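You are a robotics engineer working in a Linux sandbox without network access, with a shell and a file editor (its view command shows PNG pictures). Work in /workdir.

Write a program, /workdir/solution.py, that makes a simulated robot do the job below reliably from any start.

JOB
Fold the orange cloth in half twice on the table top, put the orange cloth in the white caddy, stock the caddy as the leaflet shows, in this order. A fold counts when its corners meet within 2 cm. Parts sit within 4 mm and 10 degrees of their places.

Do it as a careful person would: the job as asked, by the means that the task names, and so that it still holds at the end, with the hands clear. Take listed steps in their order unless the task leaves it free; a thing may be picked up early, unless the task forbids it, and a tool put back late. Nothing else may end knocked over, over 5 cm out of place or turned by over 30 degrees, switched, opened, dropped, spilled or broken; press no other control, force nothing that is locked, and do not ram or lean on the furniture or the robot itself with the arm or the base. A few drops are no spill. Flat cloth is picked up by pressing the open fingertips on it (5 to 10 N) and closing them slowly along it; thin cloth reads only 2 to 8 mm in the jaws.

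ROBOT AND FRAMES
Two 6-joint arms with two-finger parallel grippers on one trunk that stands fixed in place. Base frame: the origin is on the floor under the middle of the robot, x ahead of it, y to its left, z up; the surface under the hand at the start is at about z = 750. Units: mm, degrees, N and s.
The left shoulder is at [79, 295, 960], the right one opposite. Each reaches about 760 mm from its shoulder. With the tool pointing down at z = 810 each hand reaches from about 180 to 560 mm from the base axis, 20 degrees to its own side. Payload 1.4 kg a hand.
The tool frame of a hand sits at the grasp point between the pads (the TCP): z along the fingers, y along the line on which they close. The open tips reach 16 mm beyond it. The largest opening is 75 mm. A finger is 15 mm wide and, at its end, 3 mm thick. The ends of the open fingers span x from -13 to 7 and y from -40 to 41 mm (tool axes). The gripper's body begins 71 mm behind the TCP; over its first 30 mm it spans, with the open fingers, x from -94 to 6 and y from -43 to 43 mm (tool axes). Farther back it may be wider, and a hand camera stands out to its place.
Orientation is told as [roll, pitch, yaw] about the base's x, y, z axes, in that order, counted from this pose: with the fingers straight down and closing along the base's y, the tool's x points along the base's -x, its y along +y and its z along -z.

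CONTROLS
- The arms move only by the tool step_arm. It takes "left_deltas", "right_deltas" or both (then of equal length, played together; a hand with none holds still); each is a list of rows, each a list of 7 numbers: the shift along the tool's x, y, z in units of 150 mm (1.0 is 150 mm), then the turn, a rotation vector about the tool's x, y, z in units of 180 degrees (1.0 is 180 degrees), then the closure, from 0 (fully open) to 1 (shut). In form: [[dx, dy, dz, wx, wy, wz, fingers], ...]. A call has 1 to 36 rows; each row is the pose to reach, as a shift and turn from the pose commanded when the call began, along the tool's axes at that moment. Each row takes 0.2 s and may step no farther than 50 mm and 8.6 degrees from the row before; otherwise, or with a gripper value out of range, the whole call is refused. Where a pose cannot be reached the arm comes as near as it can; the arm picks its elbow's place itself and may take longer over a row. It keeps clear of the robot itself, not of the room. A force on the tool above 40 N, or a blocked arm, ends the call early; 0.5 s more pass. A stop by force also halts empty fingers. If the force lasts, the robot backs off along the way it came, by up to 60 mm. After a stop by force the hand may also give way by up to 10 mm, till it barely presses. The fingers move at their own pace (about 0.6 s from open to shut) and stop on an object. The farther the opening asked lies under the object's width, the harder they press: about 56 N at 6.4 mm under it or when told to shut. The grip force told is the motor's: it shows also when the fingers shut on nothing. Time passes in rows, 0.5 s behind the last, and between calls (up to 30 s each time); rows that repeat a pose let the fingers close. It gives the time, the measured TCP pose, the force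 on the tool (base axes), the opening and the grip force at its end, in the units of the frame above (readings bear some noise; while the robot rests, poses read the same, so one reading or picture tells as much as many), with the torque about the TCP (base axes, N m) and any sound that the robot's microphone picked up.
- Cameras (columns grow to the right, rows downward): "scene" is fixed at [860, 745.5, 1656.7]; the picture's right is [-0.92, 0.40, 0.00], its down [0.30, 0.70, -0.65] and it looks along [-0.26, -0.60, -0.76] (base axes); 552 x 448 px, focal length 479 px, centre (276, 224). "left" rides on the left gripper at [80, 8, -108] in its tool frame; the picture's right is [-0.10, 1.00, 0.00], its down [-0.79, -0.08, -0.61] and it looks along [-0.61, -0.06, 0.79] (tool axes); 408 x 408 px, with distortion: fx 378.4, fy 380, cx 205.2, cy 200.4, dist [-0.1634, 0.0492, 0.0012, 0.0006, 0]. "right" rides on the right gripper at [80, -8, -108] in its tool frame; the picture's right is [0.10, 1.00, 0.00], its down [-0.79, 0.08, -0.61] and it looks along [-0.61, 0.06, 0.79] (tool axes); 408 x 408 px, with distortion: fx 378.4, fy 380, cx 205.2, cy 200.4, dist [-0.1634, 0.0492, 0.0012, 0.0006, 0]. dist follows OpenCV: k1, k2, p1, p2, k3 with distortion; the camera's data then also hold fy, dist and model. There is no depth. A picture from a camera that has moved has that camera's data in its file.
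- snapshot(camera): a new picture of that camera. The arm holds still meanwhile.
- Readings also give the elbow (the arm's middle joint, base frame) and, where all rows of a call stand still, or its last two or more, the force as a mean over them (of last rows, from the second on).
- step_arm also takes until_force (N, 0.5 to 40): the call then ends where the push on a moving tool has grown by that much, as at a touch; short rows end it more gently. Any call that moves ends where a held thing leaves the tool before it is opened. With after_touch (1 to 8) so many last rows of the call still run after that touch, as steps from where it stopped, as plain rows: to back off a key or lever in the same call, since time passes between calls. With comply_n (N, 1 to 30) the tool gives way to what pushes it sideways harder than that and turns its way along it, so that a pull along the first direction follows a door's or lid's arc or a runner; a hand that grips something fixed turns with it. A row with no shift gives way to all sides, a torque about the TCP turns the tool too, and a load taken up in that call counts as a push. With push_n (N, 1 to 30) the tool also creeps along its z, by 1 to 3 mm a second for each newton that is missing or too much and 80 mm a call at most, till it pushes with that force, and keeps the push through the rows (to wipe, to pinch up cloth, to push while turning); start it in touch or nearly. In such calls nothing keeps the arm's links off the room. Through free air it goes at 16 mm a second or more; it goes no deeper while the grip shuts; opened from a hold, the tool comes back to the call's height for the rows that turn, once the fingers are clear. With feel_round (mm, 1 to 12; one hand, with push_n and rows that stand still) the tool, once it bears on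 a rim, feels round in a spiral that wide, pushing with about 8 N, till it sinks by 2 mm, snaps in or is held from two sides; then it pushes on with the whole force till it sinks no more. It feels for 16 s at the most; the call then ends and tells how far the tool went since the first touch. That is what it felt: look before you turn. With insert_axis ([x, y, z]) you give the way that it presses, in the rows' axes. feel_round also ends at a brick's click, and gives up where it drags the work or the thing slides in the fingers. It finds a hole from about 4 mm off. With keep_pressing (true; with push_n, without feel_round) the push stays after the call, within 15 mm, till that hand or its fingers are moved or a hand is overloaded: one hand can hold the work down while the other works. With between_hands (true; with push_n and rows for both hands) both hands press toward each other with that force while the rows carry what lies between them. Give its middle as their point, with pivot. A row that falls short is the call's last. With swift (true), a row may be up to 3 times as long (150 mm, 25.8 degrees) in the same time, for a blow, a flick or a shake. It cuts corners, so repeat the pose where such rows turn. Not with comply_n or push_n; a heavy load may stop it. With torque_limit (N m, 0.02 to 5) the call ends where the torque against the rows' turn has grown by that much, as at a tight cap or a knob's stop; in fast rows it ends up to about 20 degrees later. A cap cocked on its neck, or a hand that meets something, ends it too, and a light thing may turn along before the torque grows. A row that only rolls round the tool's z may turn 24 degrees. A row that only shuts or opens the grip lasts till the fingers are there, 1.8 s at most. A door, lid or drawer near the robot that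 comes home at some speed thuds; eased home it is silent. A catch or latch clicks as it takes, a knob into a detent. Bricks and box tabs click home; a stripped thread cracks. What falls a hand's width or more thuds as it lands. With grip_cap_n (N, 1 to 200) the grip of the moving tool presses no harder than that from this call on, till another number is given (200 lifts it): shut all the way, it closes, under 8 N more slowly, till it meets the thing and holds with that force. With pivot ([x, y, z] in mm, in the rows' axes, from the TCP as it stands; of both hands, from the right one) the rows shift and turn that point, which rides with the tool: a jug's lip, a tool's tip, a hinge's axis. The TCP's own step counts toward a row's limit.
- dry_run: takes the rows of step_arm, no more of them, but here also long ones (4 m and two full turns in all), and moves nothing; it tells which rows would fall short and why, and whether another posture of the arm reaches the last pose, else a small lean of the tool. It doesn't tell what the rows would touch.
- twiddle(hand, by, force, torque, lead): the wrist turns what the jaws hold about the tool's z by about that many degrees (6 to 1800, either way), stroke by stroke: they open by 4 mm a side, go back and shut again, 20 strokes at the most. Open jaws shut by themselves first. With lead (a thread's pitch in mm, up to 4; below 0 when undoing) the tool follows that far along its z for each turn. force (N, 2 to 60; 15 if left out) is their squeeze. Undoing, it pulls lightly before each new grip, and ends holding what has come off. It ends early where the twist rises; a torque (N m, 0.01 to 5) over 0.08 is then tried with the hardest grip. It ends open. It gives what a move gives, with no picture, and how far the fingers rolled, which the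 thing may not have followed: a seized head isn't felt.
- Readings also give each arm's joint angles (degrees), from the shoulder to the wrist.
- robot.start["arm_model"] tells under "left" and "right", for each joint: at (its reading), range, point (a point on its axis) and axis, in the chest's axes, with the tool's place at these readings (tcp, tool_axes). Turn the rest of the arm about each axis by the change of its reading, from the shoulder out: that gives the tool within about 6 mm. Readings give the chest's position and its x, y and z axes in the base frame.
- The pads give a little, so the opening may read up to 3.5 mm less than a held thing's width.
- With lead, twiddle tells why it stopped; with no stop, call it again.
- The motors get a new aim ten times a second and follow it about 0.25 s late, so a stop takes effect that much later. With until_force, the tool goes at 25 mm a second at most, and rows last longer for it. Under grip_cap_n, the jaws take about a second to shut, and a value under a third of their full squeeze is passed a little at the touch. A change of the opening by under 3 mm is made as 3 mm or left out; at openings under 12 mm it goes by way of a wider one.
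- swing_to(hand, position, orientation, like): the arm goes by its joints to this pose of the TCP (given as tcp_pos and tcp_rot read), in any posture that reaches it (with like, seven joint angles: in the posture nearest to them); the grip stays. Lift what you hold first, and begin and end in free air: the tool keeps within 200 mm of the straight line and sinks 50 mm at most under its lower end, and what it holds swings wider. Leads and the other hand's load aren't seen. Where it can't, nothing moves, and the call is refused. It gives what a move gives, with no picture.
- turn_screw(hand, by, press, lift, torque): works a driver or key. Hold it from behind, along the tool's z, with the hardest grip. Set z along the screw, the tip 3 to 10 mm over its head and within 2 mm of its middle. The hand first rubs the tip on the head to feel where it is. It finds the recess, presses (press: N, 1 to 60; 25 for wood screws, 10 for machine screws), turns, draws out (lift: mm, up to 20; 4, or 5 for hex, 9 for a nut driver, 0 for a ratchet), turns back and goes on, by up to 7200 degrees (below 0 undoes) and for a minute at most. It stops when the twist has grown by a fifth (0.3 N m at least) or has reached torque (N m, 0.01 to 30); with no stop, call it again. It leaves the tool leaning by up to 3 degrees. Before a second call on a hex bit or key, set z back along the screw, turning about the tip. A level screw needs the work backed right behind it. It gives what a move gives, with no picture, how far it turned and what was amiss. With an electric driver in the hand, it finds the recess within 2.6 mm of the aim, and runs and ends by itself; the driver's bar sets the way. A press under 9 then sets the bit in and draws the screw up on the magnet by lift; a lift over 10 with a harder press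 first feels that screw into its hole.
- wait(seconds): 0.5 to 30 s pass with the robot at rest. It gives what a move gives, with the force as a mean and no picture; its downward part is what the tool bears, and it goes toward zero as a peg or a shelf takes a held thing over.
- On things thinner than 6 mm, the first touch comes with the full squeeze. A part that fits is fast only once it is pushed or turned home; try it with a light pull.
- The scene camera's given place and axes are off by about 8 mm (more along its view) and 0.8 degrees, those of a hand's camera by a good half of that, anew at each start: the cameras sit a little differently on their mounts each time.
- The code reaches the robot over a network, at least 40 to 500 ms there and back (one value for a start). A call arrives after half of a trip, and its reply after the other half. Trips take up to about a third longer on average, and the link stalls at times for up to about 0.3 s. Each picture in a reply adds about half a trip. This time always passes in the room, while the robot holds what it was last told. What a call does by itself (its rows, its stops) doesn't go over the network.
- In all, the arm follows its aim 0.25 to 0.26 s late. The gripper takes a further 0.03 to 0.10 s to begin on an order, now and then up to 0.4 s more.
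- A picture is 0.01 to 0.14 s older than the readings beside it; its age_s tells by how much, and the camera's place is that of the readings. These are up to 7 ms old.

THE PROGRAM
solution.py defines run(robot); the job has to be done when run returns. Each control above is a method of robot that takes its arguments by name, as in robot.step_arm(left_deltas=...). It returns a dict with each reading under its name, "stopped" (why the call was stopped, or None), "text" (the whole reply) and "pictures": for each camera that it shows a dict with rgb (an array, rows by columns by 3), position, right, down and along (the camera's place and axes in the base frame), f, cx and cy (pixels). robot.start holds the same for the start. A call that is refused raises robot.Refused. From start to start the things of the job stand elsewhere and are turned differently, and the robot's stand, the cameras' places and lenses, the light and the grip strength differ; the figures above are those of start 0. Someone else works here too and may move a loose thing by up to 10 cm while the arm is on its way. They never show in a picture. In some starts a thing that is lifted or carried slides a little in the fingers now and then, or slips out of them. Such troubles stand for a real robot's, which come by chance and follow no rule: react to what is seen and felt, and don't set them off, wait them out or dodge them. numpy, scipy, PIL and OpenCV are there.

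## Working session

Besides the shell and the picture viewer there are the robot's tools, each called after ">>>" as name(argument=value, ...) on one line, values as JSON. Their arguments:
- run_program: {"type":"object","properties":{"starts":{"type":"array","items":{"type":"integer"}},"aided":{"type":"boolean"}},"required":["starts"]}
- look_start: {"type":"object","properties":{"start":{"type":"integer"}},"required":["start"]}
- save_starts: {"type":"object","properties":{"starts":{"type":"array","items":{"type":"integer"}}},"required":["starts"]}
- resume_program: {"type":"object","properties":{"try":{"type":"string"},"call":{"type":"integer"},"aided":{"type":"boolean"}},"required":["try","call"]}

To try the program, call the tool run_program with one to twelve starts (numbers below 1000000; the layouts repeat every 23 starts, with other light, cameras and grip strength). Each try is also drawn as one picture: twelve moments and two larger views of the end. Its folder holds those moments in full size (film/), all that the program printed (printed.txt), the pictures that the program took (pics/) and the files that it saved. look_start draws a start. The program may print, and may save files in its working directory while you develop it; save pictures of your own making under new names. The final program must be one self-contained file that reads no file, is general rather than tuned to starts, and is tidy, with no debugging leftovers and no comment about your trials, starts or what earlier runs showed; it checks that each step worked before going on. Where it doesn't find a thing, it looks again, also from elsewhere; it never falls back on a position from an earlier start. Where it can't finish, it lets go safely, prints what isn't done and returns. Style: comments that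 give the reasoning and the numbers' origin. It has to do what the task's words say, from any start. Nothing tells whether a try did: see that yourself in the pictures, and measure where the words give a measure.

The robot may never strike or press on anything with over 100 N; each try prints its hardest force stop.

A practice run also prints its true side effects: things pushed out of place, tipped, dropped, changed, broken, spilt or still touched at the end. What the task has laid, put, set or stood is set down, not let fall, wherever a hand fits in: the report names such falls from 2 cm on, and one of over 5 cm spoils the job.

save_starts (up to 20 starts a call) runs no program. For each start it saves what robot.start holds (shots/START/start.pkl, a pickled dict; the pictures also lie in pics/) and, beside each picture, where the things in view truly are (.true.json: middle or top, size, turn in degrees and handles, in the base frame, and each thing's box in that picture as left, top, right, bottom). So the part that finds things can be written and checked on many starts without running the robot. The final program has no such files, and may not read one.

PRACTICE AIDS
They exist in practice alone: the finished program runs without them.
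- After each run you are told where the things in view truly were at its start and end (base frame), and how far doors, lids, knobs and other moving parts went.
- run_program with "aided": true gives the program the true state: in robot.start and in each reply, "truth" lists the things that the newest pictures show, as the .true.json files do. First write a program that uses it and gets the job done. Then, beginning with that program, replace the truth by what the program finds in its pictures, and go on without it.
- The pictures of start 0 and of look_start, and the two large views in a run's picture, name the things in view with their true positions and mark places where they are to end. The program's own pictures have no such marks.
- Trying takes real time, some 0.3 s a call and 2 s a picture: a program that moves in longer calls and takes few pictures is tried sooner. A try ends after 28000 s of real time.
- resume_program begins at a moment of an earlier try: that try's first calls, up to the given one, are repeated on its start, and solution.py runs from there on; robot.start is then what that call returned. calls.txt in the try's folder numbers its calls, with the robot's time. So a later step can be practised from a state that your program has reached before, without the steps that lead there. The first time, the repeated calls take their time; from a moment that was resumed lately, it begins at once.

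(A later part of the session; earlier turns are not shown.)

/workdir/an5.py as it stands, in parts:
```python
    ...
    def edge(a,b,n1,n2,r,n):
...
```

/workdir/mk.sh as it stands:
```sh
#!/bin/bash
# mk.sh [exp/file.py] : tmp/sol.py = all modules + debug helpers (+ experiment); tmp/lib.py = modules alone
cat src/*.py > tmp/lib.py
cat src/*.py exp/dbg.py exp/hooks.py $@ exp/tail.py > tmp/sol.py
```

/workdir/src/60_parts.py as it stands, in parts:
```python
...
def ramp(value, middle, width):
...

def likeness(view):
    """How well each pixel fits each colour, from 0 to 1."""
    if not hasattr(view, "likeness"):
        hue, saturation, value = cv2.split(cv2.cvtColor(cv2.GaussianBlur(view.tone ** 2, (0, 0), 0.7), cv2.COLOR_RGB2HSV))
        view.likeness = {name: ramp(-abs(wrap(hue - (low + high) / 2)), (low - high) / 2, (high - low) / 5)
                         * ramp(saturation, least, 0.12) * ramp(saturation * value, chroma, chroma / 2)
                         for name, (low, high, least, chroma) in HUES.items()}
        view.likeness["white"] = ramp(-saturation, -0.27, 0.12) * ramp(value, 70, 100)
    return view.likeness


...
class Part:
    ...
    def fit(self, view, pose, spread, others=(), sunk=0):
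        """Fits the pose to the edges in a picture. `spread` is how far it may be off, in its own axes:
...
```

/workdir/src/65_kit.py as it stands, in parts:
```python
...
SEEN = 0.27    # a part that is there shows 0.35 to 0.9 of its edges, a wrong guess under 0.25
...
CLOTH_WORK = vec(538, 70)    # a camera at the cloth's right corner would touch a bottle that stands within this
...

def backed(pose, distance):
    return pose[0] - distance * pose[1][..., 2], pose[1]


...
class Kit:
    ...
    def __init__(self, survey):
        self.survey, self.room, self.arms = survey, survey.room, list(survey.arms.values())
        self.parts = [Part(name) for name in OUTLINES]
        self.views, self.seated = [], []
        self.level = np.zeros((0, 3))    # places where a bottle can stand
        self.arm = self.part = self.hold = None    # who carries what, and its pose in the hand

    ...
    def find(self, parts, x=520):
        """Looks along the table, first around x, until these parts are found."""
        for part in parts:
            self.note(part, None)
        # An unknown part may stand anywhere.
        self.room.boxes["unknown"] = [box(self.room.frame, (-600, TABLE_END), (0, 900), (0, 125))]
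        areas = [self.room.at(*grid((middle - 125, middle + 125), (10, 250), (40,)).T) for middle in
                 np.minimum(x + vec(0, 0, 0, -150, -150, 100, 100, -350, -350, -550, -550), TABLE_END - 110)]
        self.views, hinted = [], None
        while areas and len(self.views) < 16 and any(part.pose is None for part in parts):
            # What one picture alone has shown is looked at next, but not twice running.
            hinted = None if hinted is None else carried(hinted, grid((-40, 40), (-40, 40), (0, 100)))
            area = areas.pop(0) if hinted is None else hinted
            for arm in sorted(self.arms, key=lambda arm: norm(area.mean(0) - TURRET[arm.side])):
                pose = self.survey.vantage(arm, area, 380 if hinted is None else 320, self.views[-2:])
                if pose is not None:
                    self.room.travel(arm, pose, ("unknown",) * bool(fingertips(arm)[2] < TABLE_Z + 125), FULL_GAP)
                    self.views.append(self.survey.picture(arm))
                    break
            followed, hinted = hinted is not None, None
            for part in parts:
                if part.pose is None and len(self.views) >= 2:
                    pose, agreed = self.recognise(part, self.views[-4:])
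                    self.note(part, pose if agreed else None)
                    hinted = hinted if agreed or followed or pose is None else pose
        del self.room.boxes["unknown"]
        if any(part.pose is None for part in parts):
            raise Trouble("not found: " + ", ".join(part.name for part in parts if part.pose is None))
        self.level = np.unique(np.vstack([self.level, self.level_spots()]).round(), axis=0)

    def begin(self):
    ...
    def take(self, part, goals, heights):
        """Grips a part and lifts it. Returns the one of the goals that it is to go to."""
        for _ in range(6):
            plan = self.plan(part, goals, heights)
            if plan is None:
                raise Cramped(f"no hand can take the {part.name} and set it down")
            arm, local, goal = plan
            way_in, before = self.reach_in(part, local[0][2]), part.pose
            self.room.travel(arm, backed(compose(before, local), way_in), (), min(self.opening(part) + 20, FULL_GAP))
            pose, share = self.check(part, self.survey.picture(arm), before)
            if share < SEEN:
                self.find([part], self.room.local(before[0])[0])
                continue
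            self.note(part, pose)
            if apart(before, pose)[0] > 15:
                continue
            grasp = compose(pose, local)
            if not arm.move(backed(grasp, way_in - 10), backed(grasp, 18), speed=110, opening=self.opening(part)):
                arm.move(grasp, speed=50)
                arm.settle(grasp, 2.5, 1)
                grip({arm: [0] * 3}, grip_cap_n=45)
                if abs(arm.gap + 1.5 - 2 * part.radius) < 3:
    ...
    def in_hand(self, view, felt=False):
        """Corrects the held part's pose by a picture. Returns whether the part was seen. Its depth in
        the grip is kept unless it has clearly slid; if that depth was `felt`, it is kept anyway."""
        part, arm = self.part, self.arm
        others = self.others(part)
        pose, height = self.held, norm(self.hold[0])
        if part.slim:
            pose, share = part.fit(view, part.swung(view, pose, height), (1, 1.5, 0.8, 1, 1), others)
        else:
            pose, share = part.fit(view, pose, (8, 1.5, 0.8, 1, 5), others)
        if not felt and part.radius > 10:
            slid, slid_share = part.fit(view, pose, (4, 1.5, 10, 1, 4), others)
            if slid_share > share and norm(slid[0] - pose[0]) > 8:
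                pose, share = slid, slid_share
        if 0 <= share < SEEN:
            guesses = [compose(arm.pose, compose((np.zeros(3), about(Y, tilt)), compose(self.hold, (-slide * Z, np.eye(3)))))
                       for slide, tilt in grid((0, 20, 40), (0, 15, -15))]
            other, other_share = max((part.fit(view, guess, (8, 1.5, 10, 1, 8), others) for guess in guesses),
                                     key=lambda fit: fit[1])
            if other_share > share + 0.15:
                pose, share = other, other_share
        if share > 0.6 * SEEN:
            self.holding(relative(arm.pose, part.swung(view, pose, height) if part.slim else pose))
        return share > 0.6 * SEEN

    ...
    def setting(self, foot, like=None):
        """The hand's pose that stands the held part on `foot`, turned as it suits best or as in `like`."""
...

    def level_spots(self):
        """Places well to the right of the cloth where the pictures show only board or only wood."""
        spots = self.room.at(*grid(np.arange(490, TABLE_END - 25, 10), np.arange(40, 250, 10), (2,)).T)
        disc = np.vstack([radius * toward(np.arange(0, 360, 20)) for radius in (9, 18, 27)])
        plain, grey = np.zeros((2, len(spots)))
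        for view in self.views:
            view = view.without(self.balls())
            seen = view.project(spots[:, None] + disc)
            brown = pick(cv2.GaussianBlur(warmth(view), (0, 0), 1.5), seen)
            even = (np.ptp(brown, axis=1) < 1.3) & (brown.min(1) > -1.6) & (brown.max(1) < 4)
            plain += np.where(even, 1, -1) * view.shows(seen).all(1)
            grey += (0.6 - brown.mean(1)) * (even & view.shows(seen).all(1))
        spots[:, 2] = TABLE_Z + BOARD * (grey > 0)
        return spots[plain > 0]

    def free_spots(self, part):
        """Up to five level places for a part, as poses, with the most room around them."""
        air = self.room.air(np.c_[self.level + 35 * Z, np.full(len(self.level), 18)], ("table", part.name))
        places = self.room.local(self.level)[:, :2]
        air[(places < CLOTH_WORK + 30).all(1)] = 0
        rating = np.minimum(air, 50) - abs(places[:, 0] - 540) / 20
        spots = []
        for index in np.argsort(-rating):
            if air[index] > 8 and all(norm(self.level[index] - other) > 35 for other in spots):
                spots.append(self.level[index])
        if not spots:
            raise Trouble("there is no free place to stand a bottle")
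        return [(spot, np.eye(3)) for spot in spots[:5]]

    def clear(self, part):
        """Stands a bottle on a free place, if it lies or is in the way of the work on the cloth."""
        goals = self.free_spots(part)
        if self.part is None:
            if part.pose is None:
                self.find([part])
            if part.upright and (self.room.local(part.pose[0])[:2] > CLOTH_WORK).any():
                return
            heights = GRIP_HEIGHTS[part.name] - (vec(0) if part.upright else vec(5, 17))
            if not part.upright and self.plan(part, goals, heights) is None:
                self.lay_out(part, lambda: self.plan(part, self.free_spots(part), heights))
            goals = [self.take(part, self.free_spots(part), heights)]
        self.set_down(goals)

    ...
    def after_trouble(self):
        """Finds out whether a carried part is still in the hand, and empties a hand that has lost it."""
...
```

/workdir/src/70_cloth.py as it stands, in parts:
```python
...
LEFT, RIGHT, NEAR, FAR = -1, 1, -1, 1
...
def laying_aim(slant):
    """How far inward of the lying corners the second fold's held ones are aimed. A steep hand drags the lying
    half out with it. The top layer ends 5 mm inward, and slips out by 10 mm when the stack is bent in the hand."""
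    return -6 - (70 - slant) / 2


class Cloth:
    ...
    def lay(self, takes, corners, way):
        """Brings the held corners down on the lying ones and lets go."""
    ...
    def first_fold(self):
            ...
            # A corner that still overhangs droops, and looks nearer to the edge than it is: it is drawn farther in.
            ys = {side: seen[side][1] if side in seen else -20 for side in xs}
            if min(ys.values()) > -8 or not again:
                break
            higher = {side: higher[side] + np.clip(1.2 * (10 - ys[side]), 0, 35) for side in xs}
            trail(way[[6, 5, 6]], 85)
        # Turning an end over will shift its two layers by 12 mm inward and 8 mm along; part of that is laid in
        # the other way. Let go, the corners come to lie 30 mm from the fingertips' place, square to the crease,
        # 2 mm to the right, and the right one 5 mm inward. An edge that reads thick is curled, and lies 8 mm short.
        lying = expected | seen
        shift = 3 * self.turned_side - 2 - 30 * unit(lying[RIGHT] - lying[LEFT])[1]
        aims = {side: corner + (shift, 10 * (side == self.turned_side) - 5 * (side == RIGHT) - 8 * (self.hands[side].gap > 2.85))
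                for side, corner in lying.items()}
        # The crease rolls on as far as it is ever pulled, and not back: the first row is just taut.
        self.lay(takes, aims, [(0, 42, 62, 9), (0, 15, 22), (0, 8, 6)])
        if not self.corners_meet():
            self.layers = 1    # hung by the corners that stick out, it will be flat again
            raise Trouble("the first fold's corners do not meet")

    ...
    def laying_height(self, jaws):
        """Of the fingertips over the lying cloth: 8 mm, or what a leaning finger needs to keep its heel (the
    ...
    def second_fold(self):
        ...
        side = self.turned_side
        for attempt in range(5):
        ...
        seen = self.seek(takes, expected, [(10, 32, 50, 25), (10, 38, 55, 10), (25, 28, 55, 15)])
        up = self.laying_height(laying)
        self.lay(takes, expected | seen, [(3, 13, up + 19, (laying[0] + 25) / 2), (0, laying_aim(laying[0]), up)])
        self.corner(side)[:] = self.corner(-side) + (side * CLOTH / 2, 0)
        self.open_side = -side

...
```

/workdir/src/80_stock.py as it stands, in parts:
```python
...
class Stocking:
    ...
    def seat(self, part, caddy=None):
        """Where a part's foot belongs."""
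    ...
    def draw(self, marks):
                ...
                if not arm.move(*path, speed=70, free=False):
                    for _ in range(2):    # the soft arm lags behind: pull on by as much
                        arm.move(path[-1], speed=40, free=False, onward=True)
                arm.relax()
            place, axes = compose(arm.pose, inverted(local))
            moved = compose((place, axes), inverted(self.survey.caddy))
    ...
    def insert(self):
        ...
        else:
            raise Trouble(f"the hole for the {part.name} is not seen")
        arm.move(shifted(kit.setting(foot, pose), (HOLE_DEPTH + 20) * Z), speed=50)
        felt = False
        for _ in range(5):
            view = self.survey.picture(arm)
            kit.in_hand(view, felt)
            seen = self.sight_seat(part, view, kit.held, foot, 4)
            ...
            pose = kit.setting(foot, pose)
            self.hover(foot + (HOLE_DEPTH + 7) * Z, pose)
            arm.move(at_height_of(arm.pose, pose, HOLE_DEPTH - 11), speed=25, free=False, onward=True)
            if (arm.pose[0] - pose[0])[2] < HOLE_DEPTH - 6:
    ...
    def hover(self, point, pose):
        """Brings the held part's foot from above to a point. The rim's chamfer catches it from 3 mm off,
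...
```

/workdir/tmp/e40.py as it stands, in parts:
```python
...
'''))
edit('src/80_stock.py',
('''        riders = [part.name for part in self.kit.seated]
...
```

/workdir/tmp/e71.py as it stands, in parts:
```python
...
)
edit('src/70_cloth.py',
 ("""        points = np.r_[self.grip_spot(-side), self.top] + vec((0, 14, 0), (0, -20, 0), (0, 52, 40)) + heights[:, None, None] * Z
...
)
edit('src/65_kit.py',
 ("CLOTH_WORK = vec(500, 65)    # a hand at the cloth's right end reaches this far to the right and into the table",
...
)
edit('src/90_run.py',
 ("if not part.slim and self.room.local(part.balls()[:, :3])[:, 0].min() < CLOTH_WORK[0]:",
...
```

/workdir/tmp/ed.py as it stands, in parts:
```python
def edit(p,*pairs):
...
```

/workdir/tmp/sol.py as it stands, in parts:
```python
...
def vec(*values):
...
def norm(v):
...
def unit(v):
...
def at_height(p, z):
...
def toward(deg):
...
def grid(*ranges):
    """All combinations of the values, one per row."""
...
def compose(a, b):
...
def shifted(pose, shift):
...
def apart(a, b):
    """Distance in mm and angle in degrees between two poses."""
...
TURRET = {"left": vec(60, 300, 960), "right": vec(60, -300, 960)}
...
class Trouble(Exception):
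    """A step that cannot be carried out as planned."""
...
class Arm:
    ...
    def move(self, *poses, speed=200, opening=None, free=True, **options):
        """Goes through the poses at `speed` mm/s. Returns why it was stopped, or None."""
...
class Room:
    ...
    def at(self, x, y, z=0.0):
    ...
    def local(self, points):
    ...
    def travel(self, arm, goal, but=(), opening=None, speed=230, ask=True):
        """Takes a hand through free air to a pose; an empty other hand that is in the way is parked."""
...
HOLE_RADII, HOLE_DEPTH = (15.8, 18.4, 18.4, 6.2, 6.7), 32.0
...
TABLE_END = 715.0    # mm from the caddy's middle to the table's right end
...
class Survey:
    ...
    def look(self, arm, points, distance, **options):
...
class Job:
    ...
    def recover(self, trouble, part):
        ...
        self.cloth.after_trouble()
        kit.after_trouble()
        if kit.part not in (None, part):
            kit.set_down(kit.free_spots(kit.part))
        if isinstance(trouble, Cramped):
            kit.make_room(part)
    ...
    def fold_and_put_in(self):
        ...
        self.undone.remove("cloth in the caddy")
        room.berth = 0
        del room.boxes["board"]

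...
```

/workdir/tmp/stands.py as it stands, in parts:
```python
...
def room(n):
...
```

```bash
cd /workdir; python tmp/f4.py 064; python tmp/f3.py 064
```

```text
fold 1
2555 -1 seen-true [-1. -1.] lying moved [0. 0.] held-tip [-18.  -7.  14.] hook [-21. -15.] fell [  0. -11.] off [4. 2.] lying [154.  19.] jaws [26.  0.  1.]
2555 1 seen-true [-0. -3.] lying moved [-2.  1.] held-tip [ 21. -12.  13.] hook [ 24. -18.] fell [  5. -13.] off [3. 9.] lying [394.  21.] jaws [ 42. -29.   1.]
2557 -1 seen-true [-8. -1.] lying moved [-1. -1.] held-tip [-12.  -3.  13.] hook [-24. -10.] fell [ -4. -11.] off [4. 0.] lying [147.   6.] jaws [22. 11.  1.]
2557 1 seen-true [-4.  2.] lying moved [0. 0.] held-tip [25. -4. 10.] hook [ 22. -11.] fell [ 5. -6.] off [5. 9.] lying [386.  -5.] jaws [ 32. -11.   1.]
2559 -1 seen-true [-1.  6.] lying moved [4. 3.] held-tip [-15.  -5.   9.] hook [-19. -12.] fell [ -2. -11.] off [-1.  4.] lying [155.  -1.] jaws [26. 30. -1.]
2559 1 seen-true [5. 4.] lying moved [-2.  2.] held-tip [13. -9. 13.] hook [ 23. -15.] fell [ 4. -9.] off [1. 8.] lying [395.   9.] jaws [ 26. -10.   1.]
2560 -1 seen-true [ 2. -1.] lying moved [-2.  3.] held-tip [-23.  -6.  15.] hook [-21. -16.] fell [ -1. -13.] off [ 1. -1.] lying [143.  16.] jaws [ 26. -10.   1.]
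2560 1 seen-true [ 1. -4.] lying moved [-4. -2.] held-tip [14. -8. 14.] hook [ 20. -17.] fell [  5. -15.] off [1. 4.] lying [384.  14.] jaws [ 28. -40.   1.]
2565 -1 seen-true [-5. -1.] lying moved [0. 0.] held-tip [-16.  -6.  15.] hook [-22. -17.] fell [ -3. -10.] off [-5. 17.] lying [146.  14.] jaws [26. -0.  1.]
2565 1 seen-true [-6. -3.] lying moved [-1. -1.] held-tip [28.  0.  6.] hook [ 24. -10.] fell [  0. -11.] off [-9.  2.] lying [387.   0.] jaws [ 27. -30.   1.]
2566 -1 seen-true [-2.  0.] lying moved [-3.  3.] held-tip [-17.  -6.  12.] hook [-22. -12.] fell [  1. -14.] off [ 4. -4.] lying [180.  -3.] jaws [27. -0.  1.]
2566 1 seen-true [ 2. -3.] lying moved [0. 1.] held-tip [ 11. -11.  30.] hook [ 25. -16.] fell [ 20. -20.] off [-1.  0.] lying [415.  38.] jaws [ 27. -40.   1.]
2569 -1 seen-true [-0. -9.] lying moved [0. 0.] held-tip [-20. -10.  13.] hook [-20. -19.] fell [-1. -8.] off [-1. -2.] lying [149.  14.] jaws [39.  2.  1.]
2569 1 seen-true [-0. -1.] lying moved [0. 1.] held-tip [19. -5. 17.] hook [ 24. -16.] fell [ 10. -16.] off [-2. -3.] lying [390.  15.] jaws [ 18. -21.   1.]
2574 -1 seen-true [ 1. -0.] lying moved [-1.  1.] held-tip [-17.  -7.  17.] hook [-23. -14.] fell [ -4. -12.] off [4. 1.] lying [158.  12.] jaws [26. -0.  1.]
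2574 1 seen-true [ 2. -4.] lying moved [0. 2.] held-tip [16. -5. 15.] hook [ 27. -17.] fell [ 11. -11.] off [-4.  3.] lying [398.  31.] jaws [ 27. -41.   1.]
[[ -2.  -1.  -0.   1. -17.  -6.  13. -22. -14.  -2. -11.   1.   2.]
 [ -0.  -2.  -1.   0.  19.  -7.  15.  24. -15.   8. -13.  -1.   4.]]
[[3. 4. 2. 2. 3. 2. 2. 2. 3. 2. 2. 3. 6.]
 [3. 3. 1. 1. 6. 4. 7. 2. 3. 6. 4. 4. 4.]]
fold 2
2555 1 seen-true [ 2. -1.] lying moved [-1. -1.] outer-tip [-21.  -9.] inner-tip [-18. -11.] hook [ 20. -14.] fell [ 5. -7.] off [ 8. -5.] pre [2. 9.] jaws [70. 17.  1.]
2557 1 seen-true [-2. -0.] lying moved [-1. -2.] outer-tip [-32.  -4.] inner-tip [-29.  -8.] hook [ 38. -18.] fell [ 3. -8.] off [6. 3.] pre [ 5. 10.] jaws [70. 28.  1.]
2559 1 seen-true [0. 3.] lying moved [ 4. -8.] outer-tip [-28. -10.] inner-tip [-22. -13.] hook [ 23. -19.] fell [0. 0.] off [-7.  1.] pre [1. 8.] jaws [49. 15.  1.]
2560 1 seen-true [6. 2.] lying moved [-1. -3.] outer-tip [-30.  -8.] inner-tip [-24. -13.] hook [ 21. -11.] fell [ 3. -2.] off [3. 0.] pre [0. 2.] jaws [69. 14.  1.]
2565 -1 seen-true [6. 2.] lying moved [ -1. -20.] outer-tip [-25. -12.] inner-tip [-27.  -6.] hook [ 24. -17.] fell [  4. -13.] off [ 9. -4.] pre [ 4. 16.] jaws [ 41. -16.  -1.]
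2566 1 seen-true [ 2. -6.] lying moved [-1.  0.] outer-tip [-21. -10.] inner-tip [-16. -21.] hook [ 25. -14.] fell [  8. -10.] off [ 16. -19.] pre [ 1. -1.] jaws [68. 43.  1.]
2569 1 seen-true [ 2. -2.] lying moved [-1. -8.] outer-tip [-46.  -2.] inner-tip [-38. -20.] hook [ 39. -22.] fell [-1. -2.] off [-5. 11.] pre [-2. -2.] jaws [60. 15.  1.]
2574 1 seen-true [ 4. -2.] lying moved [0. 0.] outer-tip [-25.  -9.] inner-tip [-14. -20.] hook [ 24. -15.] fell [  8. -10.] off [ 12. -15.] pre [-1.  4.] jaws [68. 42.  1.]
[  2.  -1.  -0.  -5. -28.  -8. -24. -14.  27. -16.   4.  -6.   5.  -4.   1.   6.]
[3. 3. 2. 6. 8. 3. 7. 5. 7. 3. 3. 4. 7. 9. 2. 6.]
2555 1 pre [5. 1.] [2. 9.] laid [ 4.  1.  6. -3.  3. -1.] free [ 4.  1.  4. -3.  8. -5.] brought [ 4.  0.  4. -3. 10. -6.] in [  0.   3.  -2.  -3.   8. -13.] 69.5,16.6,1. 61.4,-19.6,1.
2557 1 pre [4. 1.] [ 5. 10.] laid [ 3.  0.  7.  7.  4. 12.] free [ 2. -1.  4.  0.  6.  3.] brought [2. 0. 4. 1. 7. 3.] in [ 0.  2.  0.  0.  9. -8.] 69.5,27.7,1. 61.1,-9.9,1.
2559 1 pre [-1.  5.] [1. 8.] laid [-1.  4. -1. -3. -6.  0.] free [-1.  5. -4. -6. -7.  1.] brought [-1.  5. -4. -6. -7.  1.] in [-4. 10. -9.  4. -8. 10.] 49.1,15.3,1. 60.1,-0.3,-1.
2560 1 pre [1. 0.] [0. 2.] laid [ 0.  1.  5. -3. -1.  2.] free [ 1.  0.  7. -8.  3.  0.] brought [ 2.  0.  7. -7.  8. -2.] in [-5.  5. -2. -6.  5. -8.] 69.3,13.9,1. 61.1,-29.2,1.
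2565 -1 pre [8. 2.] [ 4. 16.] laid [ 9.  2.  4. 14.  6.  9.] free [ 6.  3.  2.  3.  9. -4.] brought [ 6.  3.  2.  3. 10. -5.] in [ -5.   4. -13.   4.   0.  -7.] 40.6,-15.8,-1. 61.9,-10.,1.
2566 1 pre [ 3. -6.] [ 1. -1.] laid [  2.  -6.  13. -20.   8.  -9.] free [  2.  -6.  13. -27.  16. -19.] brought [  2.  -6.  13. -27.  16. -19.] in [ -1.  -3.  13. -26.  20. -24.] 68.3,42.7,1. 62.,9.9,1.
2569 1 pre [ 0. -3.] [-2. -2.] laid [ 0. -3.  4. -5. -4. 13.] free [  0.  -3.   2. -10.  -5.  11.] brought [-1. -3.  0. -9. -6. 12.] in [  0.   0.  -1. -11.  -6.   6.] 59.5,15.4,1. 61.4,-9.9,1.
2574 1 pre [4. 0.] [-1.  4.] laid [  1.   1.  15. -16.   4.  -5.] free [  1.   1.  12. -22.  12. -15.] brought [  1.   1.  12. -22.  12. -15.] in [ -4.  12.   9. -12.  14. -13.] 68.5,42.4,1. 61.6,-0.3,1.
mean pre [3. 0.] [1. 6.] laid [ 2.  0.  7. -4.  2.  3.] free [ 2.  0.  5. -9.  5. -4.] brought [ 2.  0.  5. -9.  6. -4.] in [-2.  4. -1. -6.  5. -7.]
std pre [3. 3.] [2. 6.] laid [ 3.  3.  5. 10.  5.  7.] free [ 2.  3.  5. 10.  7.  9.] brought [ 2.  3.  5. 10.  8.  9.] in [ 2.  5.  8.  9.  9. 10.]
put-in: brought, scooped, laid, free; y offsets then x offsets
2555 y [ 0. -3. -6.] [10.  8.  5.] [ 5.  0. -7.] [  3.  -3. -13.] x [ 4.  4. 10.] [1. 1. 6.] [1. 1. 6.] [ 0. -2.  8.] bottom corner [135. -12.  24.] laid-tip [-49. -11.  -8.] free-tip [-48. -15. -21.]
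2557 y [0. 1. 3.] [4. 5. 5.] [4. 3. 1.] [ 2.  0. -8.] x [2. 4. 7.] [3. 2. 9.] [1. 1. 8.] [0. 0. 9.] bottom corner [140. -11.  26.] laid-tip [-45. -16.  -7.] free-tip [-46. -18. -21.]
2559 y [ 5. -6.  1.] [ 6. -4.  4.] [ 4. -8. -1.] [10.  4. 10.] x [-1. -4. -7.] [ -3.  -9. -12.] [ -3.  -9. -12.] [-4. -9. -8.] bottom corner [147. -22.  28.] laid-tip [-34. -24.  -6.] free-tip [-34. -32. -18.]
2560 y [ 0. -7. -2.] [6. 2. 5.] [7. 0. 0.] [ 5. -6. -8.] x [2. 7. 8.] [-2.  3.  6.] [-5. -1.  0.] [-5. -2.  5.] bottom corner [138. -15.  20.] laid-tip [-50. -17. -17.] free-tip [-50. -18. -21.]
2565 y [ 3.  3. -5.] [2. 4. 0.] [ 3.  3. -5.] [ 4.  4. -7.] x [ 6.  2. 10.] [ 3. -5.  5.] [ -6. -14.  -4.] [ -5. -13.   0.] bottom corner [392. -17.  18.] laid-tip [ 37. -15. -16.] free-tip [ 29. -21. -22.]
2566 y [ -6. -27. -19.] [  0. -13. -10.] [ -1. -20. -19.] [ -3. -26. -24.] x [ 2. 13. 16.] [-1.  8. 13.] [-4.  6. 10.] [-1. 13. 20.] bottom corner [141.  -7.  15.] laid-tip [-43.  -6. -18.] free-tip [-48.  -8. -25.]
2569 y [-3. -9. 12.] [ 0. -5. 12.] [-2. -9.  8.] [  0. -11.   6.] x [-1.  0. -6.] [ -2.  -4. -10.] [ -1.  -3. -10.] [ 0. -1. -6.] bottom corner [144. -12.  25.] laid-tip [-39. -13.  -7.] free-tip [-45. -14. -21.]
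2574 y [  1. -22. -15.] [  5. -10.  -8.] [ 10. -12. -13.] [ 12. -12. -13.] x [ 1. 12. 12.] [ 0.  9. 10.] [-3.  6.  7.] [-4.  9. 14.] bottom corner [133.  -8.  24.] laid-tip [-50. -11.  -9.] free-tip [-50. -17. -23.]
```

```bash
cd /workdir/tmp; cat > e72.py <<'EOF'
from ed import *
edit('src/60_parts.py',
 ('''def likeness(view):
    """How well each pixel fits each colour, from 0 to 1."""
    if not hasattr(view, "likeness"):''','''def likeness(view, pale=False):
    """How well each pixel fits each colour, from 0 to 1. What is `pale` has a quarter less saturation."""
    if pale or not hasattr(view, "likeness"):'''),
 ("* ramp(saturation, least, 0.12) * ramp","* ramp(saturation, least * (1 - pale / 4), 0.12) * ramp"),
)
edit('src/65_kit.py',
 ("""        if part.slim:
            pose, share = part.fit(view, part.swung""","""        if part.slim:
            likeness(view, pale=True)    # its thin end takes on the white of the caddy below
            pose, share = part.fit(view, part.swung"""),
 ("""        for _ in range(6):
            plan = self.plan(part, goals, heights)""","""        least = SEEN
        for _ in range(6):
            plan = self.plan(part, goals, heights)"""),
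 ("""            if share < SEEN:
                self.find([part], self.room.local(before[0])[0])
                continue
""","""            if share < least:
                self.find([part], self.room.local(before[0])[0])
                if apart(before, part.pose)[0] < 20:    # it is there, but shows little from where the hand comes
                    least /= 2
                continue
"""),
 ("""            even = (np.ptp(brown, axis=1) < 1.3) & (brown.min(1) > -1.6) & (brown.max(1) < 4)
""","""            even = (abs(brown + 0.4) < 1.2).all(1) | (abs(brown - 3.3) < 2.2).all(1)
"""),
 ('''    def level_spots(self):
        """Places well to the right of the cloth where the pictures show only board or only wood."""''',
  '''    def see_places(self):
        """Notes the places well to the right of the cloth where the pictures show only board or only wood."""'''),
 ("        return spots[plain > 0]\n","        self.level = np.unique(np.vstack([self.level, spots[plain > 0]]).round(), axis=0)\n"),
 ("        self.level = np.unique(np.vstack([self.level, self.level_spots()]).round(), axis=0)\n","        self.see_places()\n"),
 ("air[(places < CLOTH_WORK + 30).all(1)] = 0","air[(places < CLOTH_WORK + 30).all(1) & self.cloth_to_fold] = 0"),
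 ("        self.arm = self.part = self.hold = None    # who","        self.cloth_to_fold = True\n        self.arm = self.part = self.hold = None    # who"),
 ('''        if not spots:
            raise Trouble("there is no free place to stand a bottle")
''','''        if not spots:
            raise Crowded("there is no free place to stand a bottle")
'''),
 ('''def backed(''','''class Crowded(Trouble):
    """No free place is known for a part."""


def backed('''),
 ('''    def free_spots(self, part):''','''    def seek_places(self):
        """Looks at the table's right end from a new side, with an empty hand."""
        area = self.room.at(*grid((550, TABLE_END - 15), (20, 240)).T)
        arm = min((arm for arm in self.arms if arm is not self.arm), key=lambda arm: norm(area.mean(0) - TURRET[arm.side]))
        self.views.append(self.survey.look(arm, area, 340, earlier=self.views[-3:]))
        self.see_places()

    def free_spots(self, part):'''),
 ('''        goals = self.free_spots(part)
        if self.part is None:
            if part.pose is None:
                self.find([part])
            if part.upright and (self.room.local(part.pose[0])[:2] > CLOTH_WORK).any():
                return
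            heights''','''        if self.part is None:
            if part.pose is None:
                self.find([part])
            if part.upright and (self.room.local(part.pose[0])[:2] > CLOTH_WORK).any():
                return
        goals = self.free_spots(part)
        if self.part is None:
            heights'''),
)
edit('src/90_run.py',
 ("""        kit.after_trouble()
""","""        kit.after_trouble()
        if isinstance(trouble, Crowded):
            kit.seek_places()
"""),
 ("        room.berth = 0\n","        room.berth, self.kit.cloth_to_fold = 0, False\n"),
)
edit('src/80_stock.py',
 ('''        for _ in range(2):
            pose = kit.setting(self.seat(part))
            self.room.travel(arm, shifted(pose, (HOLE_DEPTH + 40) * Z), speed=170)
''','''        for back in (0, 0, 65):    # a hand that leans far sees the hole only from farther back
            pose = kit.setting(self.seat(part))
            aside = back * unit(at_height(compose(pose, self.survey.mounts[arm.side])[0] - self.seat(part), 0))
            self.room.travel(arm, shifted(pose, (HOLE_DEPTH + 40) * Z + aside), speed=170)
'''),
 ('''        else:
            raise Trouble(f"the hole for the {part.name} is not seen")
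        arm.move(shifted(kit.setting(foot, pose), (HOLE_DEPTH + 20) * Z), speed=50)
        felt = False
        for _ in range(5):
''','''        else:
            foot = self.seat(part)    # as the caddy was just seen from above
        self.room.travel(arm, shifted(kit.setting(foot, pose), (HOLE_DEPTH + 40) * Z)) if back else None
        arm.move(shifted(kit.setting(foot, pose), (HOLE_DEPTH + 20) * Z), speed=50)
        felt = False
        for attempt in range(6):
'''),
 ("            self.hover(foot + (HOLE_DEPTH + 7) * Z, pose)\n",
  "            # After two misses the fault is not chance, and the places around are tried.\n            self.hover(foot + (HOLE_DEPTH + 7) * Z + 2.5 * toward(90 * attempt) * (attempt > 1), pose)\n"),
)
edit('src/80_stock.py',
 ('''        self.room.travel(arm, shifted(kit.setting(foot, pose), (HOLE_DEPTH + 40) * Z)) if back else None
''','''        if back:
            self.room.travel(arm, shifted(kit.setting(foot, pose), (HOLE_DEPTH + 40) * Z), speed=170)
'''))
edit('src/70_cloth.py',
 ('''    half out with it. The top layer ends 5 mm inward, and slips out by 10 mm when the stack is bent in the hand."""
    return -6 - (70 - slant) / 2
''','''    half out with it. The top layer ends 4 mm inward, and slips out by as much when the stack is bent in the hand."""
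    return np.interp(slant, (40, 50, 70), (-20, -18, -3))
'''),
 ("10 * (side == self.turned_side) - 5 * (side == RIGHT) - 8 * (self.hands[side].gap > 2.85)","8 * (side == self.turned_side) - 3 * (side == RIGHT) - 5 * (self.hands[side].gap > 2.85)"),
 ("and the right one 5 mm inward. An edge that reads thick is curled, and lies 8 mm short.","and the right one 3 mm inward. An edge that reads thick is curled, and lies 5 mm short."),
 ('''        up = self.laying_height(laying)
        self.lay(takes, expected | seen, [(3, 13, up + 19, (laying[0] + 25) / 2), (0, laying_aim(laying[0]), up)])
''','''        # Let go from higher up, the end falls back toward the crease and toward the edge.
        up = self.laying_height(laying)
        last = vec(0, laying_aim(laying[0]), up) + (up - 8) * vec(-0.9, 1.1, 0)
        self.lay(takes, expected | seen, [(last[0] + 3, max(13, last[1] + 12), up + 19, (laying[0] + 25) / 2), last])
'''),
)
EOF
python e72.py; cd ..; sed -i 's/^Kit.level_spots=.*/Kit.see_places=lambda s:setattr(s,"level",s.room.at(*grid((520,550,640,670),(60,100,140,180),(3,)).T))/' exp/fakes.py; ./mk.sh exp/j1.py; python fake.py 21 16 2>&1 | tail -5 | cut -c1-400
```

```text
found 14| clear 41| s 2.7 2.7 s 5.4 s 10.8 in 0 [242, 245, 248, 216, 338, 334] 280| drawn 304| spr 332| ref 390| wat 419| fun 444| bru 472| back [-0.  0. -0.] [242, 245, 248, 216, 338, 334] 496| The job is done.
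21 time 498 cpu 15.7
found 15| clear 93| s 2.7 2.7 s 5.4 s 10.8 in 0 [243, 246, 248, 216, 339, 335] 309| drawn 334| spr 381| ref 427| wat 463| fun 510| bru 545| back [-0. -0.  0.] [243, 246, 248, 216, 339, 335] 575| The job is done.
16 time 579 cpu 19.3
```

```bash
cd /workdir; cp tmp/sol.py solution.py; df -h . | tail -1; du -sh runs
```

```text
/dev/vda        252G   15G   67G  18% /
13G	runs
```

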